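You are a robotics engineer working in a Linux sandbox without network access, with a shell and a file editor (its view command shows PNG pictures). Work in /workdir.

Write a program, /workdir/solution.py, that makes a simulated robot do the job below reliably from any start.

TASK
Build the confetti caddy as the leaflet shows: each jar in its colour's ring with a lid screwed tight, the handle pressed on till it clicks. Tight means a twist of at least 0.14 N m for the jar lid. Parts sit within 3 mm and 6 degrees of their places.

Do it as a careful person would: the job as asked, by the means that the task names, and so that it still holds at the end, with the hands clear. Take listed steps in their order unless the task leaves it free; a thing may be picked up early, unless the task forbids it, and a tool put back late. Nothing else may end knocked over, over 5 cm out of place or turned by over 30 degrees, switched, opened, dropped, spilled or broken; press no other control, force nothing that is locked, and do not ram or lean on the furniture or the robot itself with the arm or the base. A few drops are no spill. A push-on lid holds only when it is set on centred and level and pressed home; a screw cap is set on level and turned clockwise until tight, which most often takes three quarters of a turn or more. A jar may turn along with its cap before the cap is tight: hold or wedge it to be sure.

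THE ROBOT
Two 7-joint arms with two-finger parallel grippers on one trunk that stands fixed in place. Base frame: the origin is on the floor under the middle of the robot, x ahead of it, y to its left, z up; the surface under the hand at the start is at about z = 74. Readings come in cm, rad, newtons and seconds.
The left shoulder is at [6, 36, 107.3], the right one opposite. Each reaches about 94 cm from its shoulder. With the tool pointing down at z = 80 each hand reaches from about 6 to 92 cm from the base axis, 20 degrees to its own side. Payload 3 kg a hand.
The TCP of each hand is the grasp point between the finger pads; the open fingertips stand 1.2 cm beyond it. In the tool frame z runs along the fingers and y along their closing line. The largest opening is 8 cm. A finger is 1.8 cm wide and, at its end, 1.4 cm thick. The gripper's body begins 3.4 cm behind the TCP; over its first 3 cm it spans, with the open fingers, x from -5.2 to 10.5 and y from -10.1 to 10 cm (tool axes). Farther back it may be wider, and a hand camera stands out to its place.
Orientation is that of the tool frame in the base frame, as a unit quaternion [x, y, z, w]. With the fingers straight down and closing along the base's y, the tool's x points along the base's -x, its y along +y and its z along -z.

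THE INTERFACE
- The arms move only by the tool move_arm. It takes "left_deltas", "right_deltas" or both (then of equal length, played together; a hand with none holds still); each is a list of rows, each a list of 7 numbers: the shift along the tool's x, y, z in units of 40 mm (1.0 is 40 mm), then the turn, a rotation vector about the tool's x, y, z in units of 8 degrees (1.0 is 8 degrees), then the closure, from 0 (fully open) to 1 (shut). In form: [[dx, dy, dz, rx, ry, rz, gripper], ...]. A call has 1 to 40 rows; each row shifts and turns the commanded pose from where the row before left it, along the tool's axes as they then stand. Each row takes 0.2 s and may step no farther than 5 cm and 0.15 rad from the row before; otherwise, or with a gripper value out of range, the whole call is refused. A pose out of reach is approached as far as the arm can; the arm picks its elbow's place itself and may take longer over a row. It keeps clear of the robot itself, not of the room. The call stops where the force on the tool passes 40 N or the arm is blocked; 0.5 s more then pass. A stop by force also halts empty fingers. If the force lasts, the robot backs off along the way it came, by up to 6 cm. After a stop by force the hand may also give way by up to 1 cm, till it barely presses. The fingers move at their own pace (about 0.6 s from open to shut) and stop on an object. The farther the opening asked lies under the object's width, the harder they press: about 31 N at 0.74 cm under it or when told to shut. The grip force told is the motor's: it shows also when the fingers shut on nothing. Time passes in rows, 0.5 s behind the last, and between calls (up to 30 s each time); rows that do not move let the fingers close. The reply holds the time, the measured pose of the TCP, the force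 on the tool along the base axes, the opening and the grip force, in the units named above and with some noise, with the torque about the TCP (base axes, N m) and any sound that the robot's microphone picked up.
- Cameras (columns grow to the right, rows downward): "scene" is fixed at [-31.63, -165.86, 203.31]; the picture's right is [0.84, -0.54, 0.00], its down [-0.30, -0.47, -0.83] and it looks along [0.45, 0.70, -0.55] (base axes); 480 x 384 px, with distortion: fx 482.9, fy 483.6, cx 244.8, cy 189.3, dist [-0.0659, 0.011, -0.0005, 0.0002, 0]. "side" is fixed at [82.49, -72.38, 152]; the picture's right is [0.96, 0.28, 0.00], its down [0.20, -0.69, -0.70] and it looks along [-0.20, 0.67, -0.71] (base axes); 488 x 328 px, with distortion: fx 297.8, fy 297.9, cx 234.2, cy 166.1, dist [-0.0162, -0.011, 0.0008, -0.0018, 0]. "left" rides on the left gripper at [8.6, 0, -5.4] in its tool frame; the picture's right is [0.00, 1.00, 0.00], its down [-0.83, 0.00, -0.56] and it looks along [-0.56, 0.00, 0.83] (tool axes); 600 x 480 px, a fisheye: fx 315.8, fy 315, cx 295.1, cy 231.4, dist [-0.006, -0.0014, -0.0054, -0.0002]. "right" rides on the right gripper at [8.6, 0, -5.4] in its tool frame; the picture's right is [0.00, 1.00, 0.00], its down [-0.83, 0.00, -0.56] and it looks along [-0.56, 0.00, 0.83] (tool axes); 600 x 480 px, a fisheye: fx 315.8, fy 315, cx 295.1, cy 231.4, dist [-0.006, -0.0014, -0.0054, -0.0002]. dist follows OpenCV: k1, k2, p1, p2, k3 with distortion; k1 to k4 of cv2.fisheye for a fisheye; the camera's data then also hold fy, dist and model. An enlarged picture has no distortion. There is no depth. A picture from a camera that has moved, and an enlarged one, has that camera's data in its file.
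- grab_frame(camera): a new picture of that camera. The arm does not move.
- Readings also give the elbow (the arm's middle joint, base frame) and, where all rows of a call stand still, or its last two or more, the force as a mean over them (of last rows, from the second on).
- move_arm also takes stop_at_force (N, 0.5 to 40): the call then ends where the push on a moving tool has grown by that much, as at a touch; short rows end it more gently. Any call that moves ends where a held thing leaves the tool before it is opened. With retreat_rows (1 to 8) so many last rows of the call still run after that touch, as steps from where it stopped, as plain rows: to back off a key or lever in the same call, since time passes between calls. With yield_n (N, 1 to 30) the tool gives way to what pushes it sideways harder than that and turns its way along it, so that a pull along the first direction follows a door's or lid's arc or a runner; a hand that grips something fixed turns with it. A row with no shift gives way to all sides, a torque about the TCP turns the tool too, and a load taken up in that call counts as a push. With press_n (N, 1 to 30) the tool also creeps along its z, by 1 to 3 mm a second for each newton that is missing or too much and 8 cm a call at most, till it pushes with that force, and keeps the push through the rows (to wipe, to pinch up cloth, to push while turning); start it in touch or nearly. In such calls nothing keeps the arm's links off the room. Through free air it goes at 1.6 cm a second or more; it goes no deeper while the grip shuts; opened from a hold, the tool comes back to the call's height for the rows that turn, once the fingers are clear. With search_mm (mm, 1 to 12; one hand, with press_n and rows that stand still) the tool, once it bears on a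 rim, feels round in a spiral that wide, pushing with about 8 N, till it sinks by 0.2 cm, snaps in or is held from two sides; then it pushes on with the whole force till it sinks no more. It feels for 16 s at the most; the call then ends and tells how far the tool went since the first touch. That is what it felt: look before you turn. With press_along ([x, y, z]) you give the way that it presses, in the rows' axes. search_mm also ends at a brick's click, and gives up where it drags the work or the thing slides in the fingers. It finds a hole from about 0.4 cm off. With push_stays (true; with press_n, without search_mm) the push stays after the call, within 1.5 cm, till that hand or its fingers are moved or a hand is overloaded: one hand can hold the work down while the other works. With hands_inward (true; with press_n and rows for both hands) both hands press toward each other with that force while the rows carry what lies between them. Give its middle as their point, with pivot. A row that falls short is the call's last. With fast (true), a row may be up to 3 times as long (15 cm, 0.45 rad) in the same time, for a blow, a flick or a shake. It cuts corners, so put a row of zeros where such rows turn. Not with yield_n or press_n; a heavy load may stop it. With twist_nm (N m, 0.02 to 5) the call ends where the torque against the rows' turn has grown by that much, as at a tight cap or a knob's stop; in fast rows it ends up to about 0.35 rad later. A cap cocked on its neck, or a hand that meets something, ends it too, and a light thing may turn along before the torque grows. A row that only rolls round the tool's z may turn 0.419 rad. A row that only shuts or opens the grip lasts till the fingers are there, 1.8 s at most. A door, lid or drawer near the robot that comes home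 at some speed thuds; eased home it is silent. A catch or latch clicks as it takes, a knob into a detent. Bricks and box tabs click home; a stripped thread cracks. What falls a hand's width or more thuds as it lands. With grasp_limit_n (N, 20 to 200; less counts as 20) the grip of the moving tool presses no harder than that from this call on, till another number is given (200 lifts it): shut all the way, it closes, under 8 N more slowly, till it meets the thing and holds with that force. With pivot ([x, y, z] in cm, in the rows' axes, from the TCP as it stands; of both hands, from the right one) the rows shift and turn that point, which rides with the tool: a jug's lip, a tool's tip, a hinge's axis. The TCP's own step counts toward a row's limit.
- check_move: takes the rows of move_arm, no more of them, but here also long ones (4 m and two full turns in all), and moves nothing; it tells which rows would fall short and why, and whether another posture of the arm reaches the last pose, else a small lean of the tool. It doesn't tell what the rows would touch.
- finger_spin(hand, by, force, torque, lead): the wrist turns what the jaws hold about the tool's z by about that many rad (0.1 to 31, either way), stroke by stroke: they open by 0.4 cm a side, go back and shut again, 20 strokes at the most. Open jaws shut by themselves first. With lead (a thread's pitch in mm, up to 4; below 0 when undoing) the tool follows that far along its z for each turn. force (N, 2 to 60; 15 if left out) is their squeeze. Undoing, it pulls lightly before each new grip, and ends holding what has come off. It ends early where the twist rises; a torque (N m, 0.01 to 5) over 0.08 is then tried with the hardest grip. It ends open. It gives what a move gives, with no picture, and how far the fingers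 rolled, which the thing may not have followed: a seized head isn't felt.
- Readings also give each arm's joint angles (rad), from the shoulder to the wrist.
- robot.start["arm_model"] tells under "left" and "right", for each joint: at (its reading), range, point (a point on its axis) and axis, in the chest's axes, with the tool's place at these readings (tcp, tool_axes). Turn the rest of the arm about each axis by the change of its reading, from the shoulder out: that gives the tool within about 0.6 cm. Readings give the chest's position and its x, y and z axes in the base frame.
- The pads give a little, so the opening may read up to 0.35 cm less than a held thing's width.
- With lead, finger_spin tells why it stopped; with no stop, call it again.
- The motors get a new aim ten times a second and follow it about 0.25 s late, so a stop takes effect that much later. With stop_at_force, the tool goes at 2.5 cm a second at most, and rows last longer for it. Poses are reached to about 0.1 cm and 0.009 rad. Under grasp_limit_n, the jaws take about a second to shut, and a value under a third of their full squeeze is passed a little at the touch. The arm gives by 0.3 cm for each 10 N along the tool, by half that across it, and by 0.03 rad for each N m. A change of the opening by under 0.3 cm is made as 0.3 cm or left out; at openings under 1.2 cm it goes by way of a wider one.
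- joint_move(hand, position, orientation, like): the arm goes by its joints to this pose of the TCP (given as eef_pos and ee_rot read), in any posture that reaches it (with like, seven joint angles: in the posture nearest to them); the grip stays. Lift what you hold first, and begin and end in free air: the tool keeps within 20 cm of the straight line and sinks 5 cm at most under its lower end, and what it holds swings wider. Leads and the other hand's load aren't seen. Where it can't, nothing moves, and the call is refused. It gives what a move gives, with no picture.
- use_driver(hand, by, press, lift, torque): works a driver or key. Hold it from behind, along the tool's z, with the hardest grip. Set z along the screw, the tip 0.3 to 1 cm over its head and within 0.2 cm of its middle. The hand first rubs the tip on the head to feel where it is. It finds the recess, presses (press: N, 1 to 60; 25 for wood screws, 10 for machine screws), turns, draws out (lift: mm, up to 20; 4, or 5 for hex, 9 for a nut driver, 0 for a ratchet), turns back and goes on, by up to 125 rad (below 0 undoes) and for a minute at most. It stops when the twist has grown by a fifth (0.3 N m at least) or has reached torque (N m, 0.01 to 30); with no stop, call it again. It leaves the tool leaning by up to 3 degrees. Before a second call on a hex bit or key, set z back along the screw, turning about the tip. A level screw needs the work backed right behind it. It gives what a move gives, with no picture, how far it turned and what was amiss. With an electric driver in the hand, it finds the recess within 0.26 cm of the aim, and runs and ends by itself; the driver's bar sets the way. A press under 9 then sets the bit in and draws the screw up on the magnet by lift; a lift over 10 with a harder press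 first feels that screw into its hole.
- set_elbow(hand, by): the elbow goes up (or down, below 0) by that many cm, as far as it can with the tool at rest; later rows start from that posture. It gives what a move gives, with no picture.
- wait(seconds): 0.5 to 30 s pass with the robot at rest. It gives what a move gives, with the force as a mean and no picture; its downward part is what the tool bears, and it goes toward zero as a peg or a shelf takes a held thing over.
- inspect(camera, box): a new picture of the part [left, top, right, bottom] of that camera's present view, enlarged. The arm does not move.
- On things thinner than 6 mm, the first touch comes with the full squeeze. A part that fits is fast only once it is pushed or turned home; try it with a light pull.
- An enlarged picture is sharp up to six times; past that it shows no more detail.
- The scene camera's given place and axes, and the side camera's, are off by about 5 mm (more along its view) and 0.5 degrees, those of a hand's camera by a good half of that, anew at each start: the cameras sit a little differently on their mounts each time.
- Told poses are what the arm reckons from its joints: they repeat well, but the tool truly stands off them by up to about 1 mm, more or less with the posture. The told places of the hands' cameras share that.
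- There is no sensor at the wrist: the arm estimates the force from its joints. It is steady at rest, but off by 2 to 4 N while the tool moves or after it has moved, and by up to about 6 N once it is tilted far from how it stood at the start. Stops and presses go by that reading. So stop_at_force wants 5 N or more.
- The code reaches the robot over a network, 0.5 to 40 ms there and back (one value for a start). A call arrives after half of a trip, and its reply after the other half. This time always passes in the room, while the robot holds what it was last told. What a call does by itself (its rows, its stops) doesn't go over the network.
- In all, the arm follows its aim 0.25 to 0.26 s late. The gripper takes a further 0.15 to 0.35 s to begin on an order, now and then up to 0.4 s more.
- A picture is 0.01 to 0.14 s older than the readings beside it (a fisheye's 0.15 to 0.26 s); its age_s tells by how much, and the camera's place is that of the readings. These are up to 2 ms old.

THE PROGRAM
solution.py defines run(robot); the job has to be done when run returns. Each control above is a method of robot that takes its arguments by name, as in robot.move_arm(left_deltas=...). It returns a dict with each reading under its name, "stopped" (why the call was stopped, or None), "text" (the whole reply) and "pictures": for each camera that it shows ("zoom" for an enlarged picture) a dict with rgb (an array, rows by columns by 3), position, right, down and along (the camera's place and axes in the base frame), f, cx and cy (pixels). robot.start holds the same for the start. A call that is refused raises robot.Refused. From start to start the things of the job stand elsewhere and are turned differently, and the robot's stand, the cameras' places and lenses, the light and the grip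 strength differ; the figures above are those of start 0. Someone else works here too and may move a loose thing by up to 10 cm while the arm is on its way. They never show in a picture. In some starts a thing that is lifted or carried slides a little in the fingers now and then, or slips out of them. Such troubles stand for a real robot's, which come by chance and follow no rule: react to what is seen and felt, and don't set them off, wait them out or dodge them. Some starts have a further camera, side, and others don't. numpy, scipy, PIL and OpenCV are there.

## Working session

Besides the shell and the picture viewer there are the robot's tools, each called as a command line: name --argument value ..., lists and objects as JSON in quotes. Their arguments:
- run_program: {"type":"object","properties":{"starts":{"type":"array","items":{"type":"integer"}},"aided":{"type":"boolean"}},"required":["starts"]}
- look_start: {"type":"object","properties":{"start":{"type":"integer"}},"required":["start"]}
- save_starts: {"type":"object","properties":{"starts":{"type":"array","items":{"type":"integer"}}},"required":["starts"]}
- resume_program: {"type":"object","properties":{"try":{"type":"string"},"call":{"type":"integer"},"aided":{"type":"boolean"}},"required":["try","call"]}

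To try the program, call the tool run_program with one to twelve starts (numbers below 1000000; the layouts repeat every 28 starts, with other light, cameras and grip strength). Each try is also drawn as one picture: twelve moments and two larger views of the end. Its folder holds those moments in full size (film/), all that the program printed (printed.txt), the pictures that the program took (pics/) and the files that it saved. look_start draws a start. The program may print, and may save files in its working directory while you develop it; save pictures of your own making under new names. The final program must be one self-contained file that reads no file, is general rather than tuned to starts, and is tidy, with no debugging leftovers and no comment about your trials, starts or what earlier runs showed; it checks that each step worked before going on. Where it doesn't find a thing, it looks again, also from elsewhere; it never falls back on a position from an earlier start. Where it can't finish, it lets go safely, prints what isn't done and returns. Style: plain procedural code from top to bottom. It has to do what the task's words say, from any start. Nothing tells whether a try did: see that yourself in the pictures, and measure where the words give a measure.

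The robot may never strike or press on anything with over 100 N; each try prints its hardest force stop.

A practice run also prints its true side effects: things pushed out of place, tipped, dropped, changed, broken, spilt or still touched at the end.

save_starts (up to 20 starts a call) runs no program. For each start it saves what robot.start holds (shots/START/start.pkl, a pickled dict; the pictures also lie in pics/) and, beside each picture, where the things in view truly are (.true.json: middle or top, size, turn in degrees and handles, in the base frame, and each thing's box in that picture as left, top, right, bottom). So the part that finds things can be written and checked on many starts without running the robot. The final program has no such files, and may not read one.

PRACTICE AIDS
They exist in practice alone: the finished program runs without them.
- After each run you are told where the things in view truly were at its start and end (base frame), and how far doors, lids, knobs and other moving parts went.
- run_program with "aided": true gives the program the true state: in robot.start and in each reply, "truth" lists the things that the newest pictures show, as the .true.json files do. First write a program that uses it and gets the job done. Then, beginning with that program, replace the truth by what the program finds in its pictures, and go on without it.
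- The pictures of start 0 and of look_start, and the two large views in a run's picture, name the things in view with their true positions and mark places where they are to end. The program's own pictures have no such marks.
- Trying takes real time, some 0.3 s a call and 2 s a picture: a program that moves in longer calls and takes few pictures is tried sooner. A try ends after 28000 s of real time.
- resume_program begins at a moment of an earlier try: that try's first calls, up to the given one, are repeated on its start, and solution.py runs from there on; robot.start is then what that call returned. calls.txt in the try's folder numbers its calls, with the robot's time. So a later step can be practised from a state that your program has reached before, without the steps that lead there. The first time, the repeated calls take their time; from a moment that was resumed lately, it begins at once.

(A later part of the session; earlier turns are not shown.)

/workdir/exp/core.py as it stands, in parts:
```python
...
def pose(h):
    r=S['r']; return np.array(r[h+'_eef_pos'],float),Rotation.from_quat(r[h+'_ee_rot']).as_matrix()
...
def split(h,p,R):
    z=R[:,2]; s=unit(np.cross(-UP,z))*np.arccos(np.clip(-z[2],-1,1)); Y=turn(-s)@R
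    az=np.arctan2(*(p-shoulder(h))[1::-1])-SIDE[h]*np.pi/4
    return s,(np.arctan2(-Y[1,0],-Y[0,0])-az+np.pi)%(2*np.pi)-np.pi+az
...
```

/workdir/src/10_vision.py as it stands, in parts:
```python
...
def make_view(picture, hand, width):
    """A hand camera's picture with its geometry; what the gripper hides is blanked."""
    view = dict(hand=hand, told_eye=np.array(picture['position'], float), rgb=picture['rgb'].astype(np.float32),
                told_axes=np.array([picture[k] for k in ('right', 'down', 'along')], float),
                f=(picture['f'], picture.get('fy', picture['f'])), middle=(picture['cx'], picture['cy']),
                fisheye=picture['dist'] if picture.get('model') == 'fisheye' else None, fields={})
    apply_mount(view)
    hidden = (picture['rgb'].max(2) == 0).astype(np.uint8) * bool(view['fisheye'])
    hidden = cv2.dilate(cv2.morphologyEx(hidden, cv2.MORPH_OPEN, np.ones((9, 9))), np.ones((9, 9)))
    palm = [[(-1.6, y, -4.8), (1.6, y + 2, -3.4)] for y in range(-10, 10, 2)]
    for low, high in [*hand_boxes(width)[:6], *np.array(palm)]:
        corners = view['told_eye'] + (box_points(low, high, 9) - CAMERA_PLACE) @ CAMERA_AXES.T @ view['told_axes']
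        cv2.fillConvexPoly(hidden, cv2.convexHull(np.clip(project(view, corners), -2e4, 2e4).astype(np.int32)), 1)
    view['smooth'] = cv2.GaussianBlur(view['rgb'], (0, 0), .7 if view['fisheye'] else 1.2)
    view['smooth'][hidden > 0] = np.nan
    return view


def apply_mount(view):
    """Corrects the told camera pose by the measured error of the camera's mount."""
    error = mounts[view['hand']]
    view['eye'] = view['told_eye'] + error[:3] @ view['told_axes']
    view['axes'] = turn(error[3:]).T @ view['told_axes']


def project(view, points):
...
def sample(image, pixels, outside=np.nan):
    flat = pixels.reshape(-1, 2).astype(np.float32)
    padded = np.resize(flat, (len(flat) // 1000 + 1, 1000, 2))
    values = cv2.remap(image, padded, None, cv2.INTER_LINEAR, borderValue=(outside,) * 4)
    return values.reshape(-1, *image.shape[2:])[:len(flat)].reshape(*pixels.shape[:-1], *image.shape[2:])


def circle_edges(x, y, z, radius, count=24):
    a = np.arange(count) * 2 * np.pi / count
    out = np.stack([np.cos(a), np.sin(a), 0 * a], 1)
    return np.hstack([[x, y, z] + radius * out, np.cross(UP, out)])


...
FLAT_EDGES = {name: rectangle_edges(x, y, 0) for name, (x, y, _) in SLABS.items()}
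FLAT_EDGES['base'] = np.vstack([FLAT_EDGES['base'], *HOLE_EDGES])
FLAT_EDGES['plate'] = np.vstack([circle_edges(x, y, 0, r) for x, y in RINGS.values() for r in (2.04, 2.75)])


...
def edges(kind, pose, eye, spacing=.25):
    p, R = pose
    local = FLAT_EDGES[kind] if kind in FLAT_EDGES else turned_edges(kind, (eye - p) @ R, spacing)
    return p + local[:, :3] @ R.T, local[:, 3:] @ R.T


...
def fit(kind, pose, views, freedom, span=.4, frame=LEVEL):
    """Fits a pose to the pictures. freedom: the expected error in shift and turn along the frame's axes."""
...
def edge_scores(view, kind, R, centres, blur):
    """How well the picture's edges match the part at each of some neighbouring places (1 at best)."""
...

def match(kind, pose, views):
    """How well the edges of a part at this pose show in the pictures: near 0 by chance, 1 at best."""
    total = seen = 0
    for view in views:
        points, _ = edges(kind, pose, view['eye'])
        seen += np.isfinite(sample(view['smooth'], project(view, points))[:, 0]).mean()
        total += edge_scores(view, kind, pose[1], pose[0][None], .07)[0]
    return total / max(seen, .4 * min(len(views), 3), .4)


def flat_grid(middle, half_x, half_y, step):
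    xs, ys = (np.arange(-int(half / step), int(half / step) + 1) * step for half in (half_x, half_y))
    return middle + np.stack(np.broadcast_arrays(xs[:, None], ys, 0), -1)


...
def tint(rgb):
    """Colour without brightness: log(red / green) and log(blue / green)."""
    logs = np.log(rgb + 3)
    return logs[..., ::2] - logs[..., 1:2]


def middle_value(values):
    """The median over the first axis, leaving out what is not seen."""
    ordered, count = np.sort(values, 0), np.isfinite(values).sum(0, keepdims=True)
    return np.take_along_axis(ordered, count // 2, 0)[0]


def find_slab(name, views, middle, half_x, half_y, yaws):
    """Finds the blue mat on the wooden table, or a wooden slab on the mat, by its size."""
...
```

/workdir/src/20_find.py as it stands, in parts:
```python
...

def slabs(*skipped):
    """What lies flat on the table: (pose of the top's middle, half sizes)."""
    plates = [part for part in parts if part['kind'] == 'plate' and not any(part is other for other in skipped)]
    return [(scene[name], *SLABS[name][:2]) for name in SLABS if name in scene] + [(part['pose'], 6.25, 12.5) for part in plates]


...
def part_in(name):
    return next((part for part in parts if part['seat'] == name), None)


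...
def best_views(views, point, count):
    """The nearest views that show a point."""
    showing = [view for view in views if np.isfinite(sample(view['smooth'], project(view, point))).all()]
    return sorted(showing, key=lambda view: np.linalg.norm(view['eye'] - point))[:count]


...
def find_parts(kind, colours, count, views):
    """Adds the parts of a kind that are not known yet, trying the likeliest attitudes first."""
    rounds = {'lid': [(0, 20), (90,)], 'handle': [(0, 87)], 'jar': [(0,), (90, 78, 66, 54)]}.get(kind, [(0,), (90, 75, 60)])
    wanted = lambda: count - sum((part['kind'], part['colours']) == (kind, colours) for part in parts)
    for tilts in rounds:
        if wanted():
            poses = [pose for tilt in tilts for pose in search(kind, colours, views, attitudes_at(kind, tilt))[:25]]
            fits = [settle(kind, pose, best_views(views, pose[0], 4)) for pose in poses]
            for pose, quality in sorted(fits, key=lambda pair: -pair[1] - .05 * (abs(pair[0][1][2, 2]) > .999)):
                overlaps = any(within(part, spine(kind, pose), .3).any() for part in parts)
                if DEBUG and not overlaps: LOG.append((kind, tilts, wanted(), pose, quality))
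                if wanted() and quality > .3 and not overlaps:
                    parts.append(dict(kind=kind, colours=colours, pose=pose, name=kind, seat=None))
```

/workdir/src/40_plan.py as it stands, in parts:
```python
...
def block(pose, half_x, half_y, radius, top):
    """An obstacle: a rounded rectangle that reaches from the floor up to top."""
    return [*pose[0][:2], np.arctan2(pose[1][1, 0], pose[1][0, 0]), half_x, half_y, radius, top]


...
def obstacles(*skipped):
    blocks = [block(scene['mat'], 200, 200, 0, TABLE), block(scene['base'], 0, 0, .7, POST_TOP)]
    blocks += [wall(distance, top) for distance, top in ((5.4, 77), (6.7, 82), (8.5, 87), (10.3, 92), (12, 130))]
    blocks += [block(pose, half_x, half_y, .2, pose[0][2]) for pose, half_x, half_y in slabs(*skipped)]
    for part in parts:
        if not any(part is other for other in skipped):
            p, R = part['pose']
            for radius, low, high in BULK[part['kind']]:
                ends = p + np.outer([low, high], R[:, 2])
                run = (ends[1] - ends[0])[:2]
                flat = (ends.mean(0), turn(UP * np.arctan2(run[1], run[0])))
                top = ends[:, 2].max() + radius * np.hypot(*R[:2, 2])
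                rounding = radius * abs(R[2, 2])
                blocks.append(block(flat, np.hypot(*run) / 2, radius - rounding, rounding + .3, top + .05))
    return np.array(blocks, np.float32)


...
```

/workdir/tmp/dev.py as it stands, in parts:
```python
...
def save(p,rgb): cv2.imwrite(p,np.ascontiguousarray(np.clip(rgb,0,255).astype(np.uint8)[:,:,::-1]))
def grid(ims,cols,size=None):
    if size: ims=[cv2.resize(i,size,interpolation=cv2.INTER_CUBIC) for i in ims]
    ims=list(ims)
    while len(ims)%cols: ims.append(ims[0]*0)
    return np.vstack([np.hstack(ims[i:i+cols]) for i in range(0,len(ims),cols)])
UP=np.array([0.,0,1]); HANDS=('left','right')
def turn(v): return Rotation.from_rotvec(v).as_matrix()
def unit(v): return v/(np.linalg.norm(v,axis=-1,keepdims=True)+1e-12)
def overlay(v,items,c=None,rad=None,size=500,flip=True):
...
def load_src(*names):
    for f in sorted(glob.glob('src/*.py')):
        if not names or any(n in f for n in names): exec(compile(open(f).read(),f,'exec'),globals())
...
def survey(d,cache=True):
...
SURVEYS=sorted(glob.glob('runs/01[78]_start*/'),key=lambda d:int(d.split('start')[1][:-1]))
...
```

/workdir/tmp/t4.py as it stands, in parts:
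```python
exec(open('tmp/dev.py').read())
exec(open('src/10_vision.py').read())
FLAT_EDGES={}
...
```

```bash
cd /workdir && python - <<'EOF'
import re
s=open('src/10_vision.py').read()
s=s.replace("""        cv2.fillConvexPoly(hidden, cv2.convexHull(np.clip(project(view, corners), -2e4, 2e4).astype(np.int32)), 1)
""","""        cover(hidden, view, corners)
""")
s=s.replace('''def apply_mount(view):''','''def cover(mask, view, points):
    cv2.fillConvexPoly(mask, cv2.convexHull(np.clip(project(view, points), -2e4, 2e4).astype(np.int32)), 1)


def unobstructed(view, point, *skipped):
    """A copy of a view in which the parts that may stand before a point are blanked."""
    hidden, sight = np.zeros(view['smooth'].shape[:2], np.uint8), point - view['eye']
    for part in others(*skipped):
        p, R = part['pose']
        nearer = np.linalg.norm((p - view['eye'])[:2]) < np.linalg.norm(sight[:2]) + 1
        if nearer and unit(p - view['eye']) @ unit(sight) > .6:
            for radius, low, high in BULK[part['kind']]:
                cover(hidden, view, p + np.vstack([circle_edges(0, 0, z, radius + .1)[:, :3] for z in (low, high)]) @ R.T)
    return dict(view, smooth=np.where(hidden[..., None], np.nan, view['smooth']), fields={})


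def apply_mount(view):''')
s=s.replace("""FLAT_EDGES['plate'] = np.vstack([circle_edges(x, y, 0, r) for x, y in RINGS.values() for r in (2.04, 2.75)])
""","""FLAT_EDGES['ring'] = np.vstack([circle_edges(0, 0, 0, 2.04), circle_edges(0, 0, 0, 2.75)])
FLAT_EDGES['plate'] = np.vstack([FLAT_EDGES['ring'] + [x, y, 0, 0, 0, 0] for x, y in RINGS.values()])
FLAT_EDGES['pin hole'], FLAT_EDGES['tool hole'] = circle_edges(0, 0, 0, .42), circle_edges(0, 0, 0, .71)
""")
s=s.replace('''def match(kind, pose, views):
    """How well the edges of a part at this pose show in the pictures: near 0 by chance, 1 at best."""
    total = seen = 0
    for view in views:
        points, _ = edges(kind, pose, view['eye'])
        seen += np.isfinite(sample(view['smooth'], project(view, points))[:, 0]).mean()
        total += edge_scores(view, kind, pose[1], pose[0][None], .07)[0]
    return total / max(seen, .4 * min(len(views), 3), .4)
''','''def share_seen(kind, pose, view):
    return np.isfinite(sample(view['smooth'], project(view, edges(kind, pose, view['eye'])[0]))[:, 0]).mean()


def match(kind, pose, views):
    """How well the edges of a part at this pose show in the pictures: near 0 by chance, 1 at best."""
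    total = sum(edge_scores(view, kind, pose[1], pose[0][None], .07)[0] for view in views)
    return total / max(sum(share_seen(kind, pose, view) for view in views), .4 * min(len(views), 3), .4)
''')
open('src/10_vision.py','w').write(s)

s=open('src/20_find.py').read()
s=s.replace('''def slabs(*skipped):
    """What lies flat on the table: (pose of the top's middle, half sizes)."""
    plates = [part for part in parts if part['kind'] == 'plate' and not any(part is other for other in skipped)]
''','''def others(*skipped):
    return [part for part in parts if not any(part is other for other in skipped)]


def slabs(*skipped):
    """What lies flat on the table: (pose of the top's middle, half sizes)."""
    plates = [part for part in others(*skipped) if part['kind'] == 'plate']
''')
s=s.replace("""                if DEBUG and not overlaps: LOG.append((kind, tilts, wanted(), pose, quality))
""","""                if not overlaps: LOG.append((kind, tilts, wanted(), pose, quality))  #dbg
""")
s+='''

def tints_at(views, points):
    return middle_value(np.vstack([tint(sample(view['smooth'], project(view, points))) for view in views]))


def find_plate(views):
    """Adds the loose well plate, found by its six rings; their colours tell which way round it lies."""
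    step, (p, R) = .3, scene['mat']
    places = flat_grid(p + UP * (BASE_TOP - MAT_TOP), 27, 51, step)
    rings = np.zeros(places.shape[:2], np.float32)
    for tile in itertools.product(*([slice(i, i + 20) for i in range(0, n, 20)] for n in rings.shape)):
        centres = places[tile].reshape(-1, 3)
        for view in best_views(views, centres.mean(0), 4):
            rings[tile] += edge_scores(view, 'ring', LEVEL, centres, .15).reshape(rings[tile].shape)
    turns = turn(np.radians(np.arange(-90, 90, 2))[:, None] * UP)
    shifts = np.round(np.array(list(RINGS.values())) @ turns[:, :2, :2].transpose(0, 2, 1) / step).astype(int)
    scores = np.array([sum(np.roll(rings, -shift, (0, 1)) for shift in six) for six in shifts])
    which, *where = np.unravel_index(scores.argmax(), scores.shape)
    views = best_views(views, places[tuple(where)], 5)
    p, R = fit('plate', (places[tuple(where)], turns[which]), views, [.4, .4, .1, .005, .005, .04])
    blue, gold = (tints_at(views, p + circle_edges(*RINGS[name], 0, 2.4)[:, :3] @ R.T)[1] for name in ('blue', 'gold'))
    LOG.append(('plate', match('plate', (p, R), views), blue, gold))  #dbg
    if match('plate', (p, R), views) > .35:
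        parts.append(dict(kind='plate', colours=(), pose=(p, R if blue > gold else R * [-1, -1, 1]), name='plate', seat=None))


def label_shade(jar, views):
    """How much brighter a jar's label is than the confetti above it."""
    (p, R), shades = jar['pose'], []
    for view in best_views(views, p, 6):
        view, axis = unobstructed(view, p, jar), R[:, 2]
        facing = unit(np.cross(axis, np.cross(view['eye'] - p, axis)))
        front = p + 1.9 * turn(np.linspace(-.7, .7, 7)[:, None] * axis) @ facing
        label, confetti = (sample(view['smooth'], project(view, front + h * axis)).sum(1) for h in (.5, 2.2))
        shades.append(np.log(label / confetti))
    return middle_value(np.concatenate(shades))


def name_jars(views):
    """Names the jars by colour. Silver and white differ in their labels, so both are named only when both are known."""
    pale = [part for part in parts if part['kind'] == 'jar' and part['colours'] == ('white',)]
    loose = sorted((jar for jar in pale if not jar['seat']), key=lambda jar: label_shade(jar, views))
    for jar, name in zip(loose * (len(pale) == 2), [name for name in ('silver jar', 'white jar') if not part_in(name)]):
        jar['name'] = name
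    for part in parts:
        if part['kind'] == 'jar' and part['colours'] != ('white',):
            part['name'] = part['colours'][0] + ' jar'
'''
open('src/20_find.py','w').write(s)
s=open('src/40_plan.py').read()
old=s[s.index("    for part in parts:\n        if not any(part is other"):s.index("    return np.array(blocks, np.float32)")]
new='''    for part in others(*skipped):
        p, R = part['pose']
        for radius, low, high in BULK[part['kind']]:
            ends = p + np.outer([low, high], R[:, 2])
            run = (ends[1] - ends[0])[:2]
            flat = (ends.mean(0), turn(UP * np.arctan2(run[1], run[0])))
            top = ends[:, 2].max() + radius * np.hypot(*R[:2, 2])
            rounding = radius * abs(R[2, 2])
            blocks.append(block(flat, np.hypot(*run) / 2, radius - rounding, rounding + .3, top + .05))
'''
s=s.replace(old,new)
open('src/40_plan.py','w').write(s)
EOF
cat > tmp/t20.py <<'EOF'
exec(open('tmp/dev.py').read()); load_src('00','10','20')
sel=[d for d in SURVEYS if len(sys.argv)==1 or d.split('start')[1][:-1] in sys.argv[1:]]
for d in sel:
    T,W,Z,X=survey(d); base=scene['base']; V=W[2:10]; LOG=[]; t0=time.time()
    pl=np.array([t for t in T if t['name']=='well plate'][0]['centre'])
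    find_plate(V); t1=time.time()-t0
    P=parts[0]['pose'] if parts else (pl*0,LEVEL)
    rack,sc=find_slab('rack',V,scene['mat'][0],14,41,np.arctan2(*scene['mat'][1][1::-1,0])+np.radians(np.arange(-6,7,3)))
    t2=time.time()-t0
    parts[:]=pickle.load(open(d+'parts.pkl','rb'))
    sh=[(min(T,key=lambda t:np.linalg.norm(t['centre']-p['pose'][0]))['name'][:6],round(float(label_shade(p,V)),2)) for p in parts if p['kind']=='jar' and p['colours']==('white',)]
    print(d[9:],(P[0]-pl).round(2),'%.1f'%np.degrees(np.arctan2(P[1][1,0],P[1][0,0])),np.round(LOG[0][1:],2),'rack',(rack[0]-pl)[:2].round(1),'%.2f'%sc,sorted(sh),'%.0f %.0f'%(t1,t2),flush=True)
EOF
python tmp/t20.py
```

```text
start0/ [ 0.03 -0.05 -0.78] 0.0 [ 0.87  0.55 -0.79] rack [-13.7   0.9] 0.81 [('silver', -0.15), ('white ', -0.16)] 1 1
start1/ [-0.01  0.15 -0.81] 0.1 [ 0.86  0.54 -0.8 ] rack [-13.8   1.4] 0.71 [('silver', -0.24), ('white ', -0.13)] 1 1
start2/ [ 0.03 -0.06 -0.81] 0.0 [ 0.86  0.58 -0.69] rack [-13.6   0.9] 0.84 [('silver', -0.17), ('white ', -0.08)] 1 1
start3/ [ 0.01 -0.01 -0.86] 0.0 [ 0.86  0.54 -0.78] rack [-13.7   0.7] 0.78 [('silver', -0.09), ('white ', -0.12)] 1 1
start4/ [-0.    0.05 -0.73] 0.2 [ 0.84  0.6  -0.79] rack [-13.7   1. ] 0.83 [('silver', -0.03), ('white ', -0.03)] 1 1
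start5/ [ 0.06  0.05 -0.78] 0.0 [ 0.85  0.55 -0.81] rack [-13.7   1. ] 0.80 [('silver', -0.05), ('white ', 0.07)] 1 1
start6/ [ 0.03  0.17 -0.77] 0.2 [ 0.86  0.53 -0.8 ] rack [-13.6   1.1] 0.77 [('silver', -0.2), ('white ', 0.03)] 1 1
start7/ [ 0.04  0.04 -0.8 ] 0.1 [ 0.87  0.46 -0.83] rack [-13.6   1. ] 0.80 [('silver', -0.16), ('white ', 0.06)] 1 1
start8/ [-0.01  0.11 -0.87] 0.1 [ 0.87  0.51 -0.92] rack [-13.9   1. ] 0.77 [('silver', -0.3), ('white ', 0.12)] 1 1
start9/ [-0.01  0.09 -0.73] 0.1 [ 0.87  0.54 -0.83] rack [-13.6   1. ] 0.77 [('silver', -0.1), ('white ', -0.09)] 1 1
start10/ [-0.09 -0.02 -0.87] 0.1 [ 0.88  0.56 -0.82] rack [-13.7   0.9] 0.78 [('silver', 0.03), ('white ', 0.17)] 1 1
start11/ [-0.03  0.05 -0.97] 0.1 [ 0.84  0.54 -0.87] rack [-13.8   0.9] 0.74 [('silver', -0.16), ('white ', -0.18)] 1 1
start12/ [-0.11  0.08 -0.78] 0.1 [ 0.88  0.6  -0.76] rack [-13.8   1. ] 0.80 [('silver', -0.12), ('white ', 0.06)] 1 1
start13/ [ 0.   -0.04 -0.76] 0.0 [ 0.88  0.59 -0.67] rack [-13.5   1. ] 0.82 [('silver', 0.01), ('white ', 0.14)] 1 1
start20/ [ 0.04  0.06 -0.93] 0.2 [ 0.86  0.49 -0.83] rack [-13.6   1. ] 0.82 [('silver', -0.07), ('white ', 0.08)] 1 1
start22/ [-0.03 -0.   -0.8 ] 0.1 [ 0.87  0.6  -0.76] rack [-13.7   1. ] 0.83 [('silver', 0.05), ('white ', -0.21)] 1 1
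start24/ [-0.06 -0.08 -0.74] 0.3 [ 0.86  0.57 -0.78] rack [-13.7   0.9] 0.76 [('silver', -0.31), ('white ', -0.28)] 1 1
start25/ [ 0.06  0.01 -0.9 ] 0.1 [ 0.84  0.6  -0.81] rack [-13.7   1.2] 0.71 [('silver', -0.09), ('white ', 0.06)] 1 1
start26/ [-0.02 -0.03 -0.81] 0.1 [ 0.86  0.53 -0.86] rack [-13.8   0.9] 0.74 [('silver', -0.18), ('white ', 0.03)] 1 1
start27/ [-0.02 -0.01 -0.71] 0.1 [ 0.85  0.55 -0.85] rack [-13.6   0.9] 0.83 [('silver', -0.22), ('white ', 0.1)] 1 1
```

```bash
cd /workdir && grep -l silver tmp/*.py; cat tmp/t15.py | head -40; cat > tmp/t21.py <<'EOF'
exec(open('tmp/dev.py').read()); load_src('00','10','20')
ims=[]
for d in [d for d in SURVEYS if d.split('start')[1][:-1] in ('0','4','22','24')]:
    T,W,Z,X=survey(d); V=W[2:10]
    for n in ('white conf','silver conf'):
        c=np.array([t for t in T if t['name'].startswith(n)][0]['centre'])
        for v in best_views(V,c,4)[::1]: ims.append(overlay(v,[],c,5,160))
save('tmp/m.png',grid(ims,8))
EOF
python tmp/t21.py
```

```text
tmp/t12.py
tmp/t16.py
tmp/t7.py
exec(open('tmp/dev.py').read()); load_src('00','10','20'); DEBUG=False
ims=[]
for d in SURVEYS[:12]:
    T,W,Z,X=survey(d); base=scene['base']; V=W[2:10]
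    get=lambda v,P: sample(v['smooth'],project(v,np.array(P,float)))
    scene['wood']={h:np.nanmedian(np.vstack([tint(get(v,flat_grid(base[0],5,11,1).reshape(-1,3))) for v in W[2:] if v['hand']==h]),0) for h in HANDS}
    P=search('handle',('wood',),V,attitudes_at('handle',87))[:10]
    sc=lambda ps:float(match("handle",ps,best_views(V,ps[0],4)))
    F=[settle('handle',p,best_views(V,p[0],4)) for p in P]
    print(d[9:],[(round(sc(p),2),round(sc(f[0]),2),0) for p,f in zip(P,F)][:4].__repr__().replace('np.float64',''))
    if F:
        f=max(F,key=lambda f:sc(f[0]))[0]; print('   ',f[0]-base[0],f[1][:,2]); ims.append(overlay(best_views(V,f[0],1)[0],[('handle',f)],f[0],6,400))
save('tmp/m.png',grid(ims,4))
```

View /workdir/tmp/m.png

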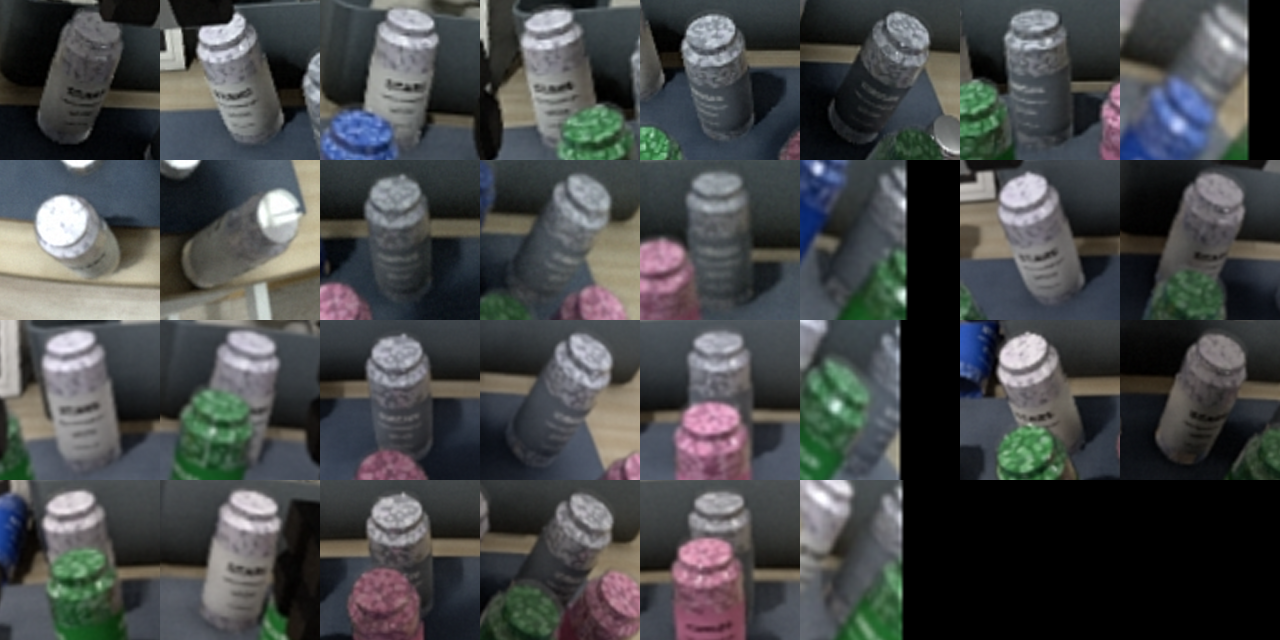

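```bash
cd /workdir && python - <<'EOF'
s=open('src/20_find.py').read()
old=s[s.index("        label, confetti = "):s.index("def name_jars")]
new='''        label, confetti = (sample(view['smooth'], project(view, front + np.linspace(*band, 9)[:, None, None] * axis))
                           for band in ((-1.5, 1.1), (1.8, 2.8)))
        shades.append(np.log(middle_value(label.sum(2)) / middle_value(confetti.sum(2))))
    return middle_value(np.concatenate(shades))


'''
s=s.replace(old,new)
open('src/20_find.py','w').write(s)
EOF
python tmp/t20.py | sed 's/.*\[(/[(/'; grep -n -B3 -A8 silver tmp/t12.py | head -40
```

```text
[('silver', -0.29), ('white ', 0.02)] 1 1
[('silver', -0.32), ('white ', -0.02)] 1 1
[('silver', -0.26), ('white ', 0.07)] 1 1
[('silver', -0.32), ('white ', 0.01)] 1 1
[('silver', -0.22), ('white ', -0.02)] 1 1
[('silver', -0.23), ('white ', 0.09)] 1 1
[('silver', -0.26), ('white ', 0.04)] 1 1
[('silver', -0.31), ('white ', 0.06)] 1 1
[('silver', -0.34), ('white ', 0.11)] 1 1
[('silver', -0.24), ('white ', 0.01)] 1 1
[('silver', -0.26), ('white ', 0.15)] 1 1
[('silver', -0.21), ('white ', -0.01)] 1 1
[('silver', -0.22), ('white ', 0.06)] 1 1
[('silver', -0.32), ('white ', 0.1)] 1 1
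[('silver', -0.27), ('white ', 0.11)] 1 1
[('silver', -0.26), ('white ', 0.03)] 1 1
[('silver', -0.43), ('white ', -0.01)] 1 1
[('silver', -0.31), ('white ', 0.03)] 1 1
[('silver', -0.26), ('white ', 0.05)] 1 1
[('silver', -0.39), ('white ', 0.08)] 1 1
18-                M.append(np.nanmedian(get(v,flat_grid(np.array([c[0],c[1],74.8]),6,6,1).reshape(-1,3)),0))
19-            L,C,Tp,M=map(np.array,(L,C,Tp,M))
20-            D.setdefault(nm,[]).append(np.r_[np.nanmedian(tint(L),0)-ref['right'],np.nanmedian(tint(C),0)-ref['right'],np.nanmedian(tint(Tp),0)-ref['right']])
21:            if nm in('white','silver'): row.append(np.r_[np.nanmedian(np.log(L[:,1])),np.nanmedian(np.log(C[:,1])),np.nanmedian(np.log(Tp[:,1])),np.nanmedian(np.log(L[:,1]/C[:,1])),np.nanmedian(np.log(L[:,1]/M[:,1]))])
22-    print(d[9:],ps[0]-pl,row[0],row[0]-row[1])
23-for k,x in D.items(): print(k,np.nanmedian(x,0),np.nanstd(x,0))
```

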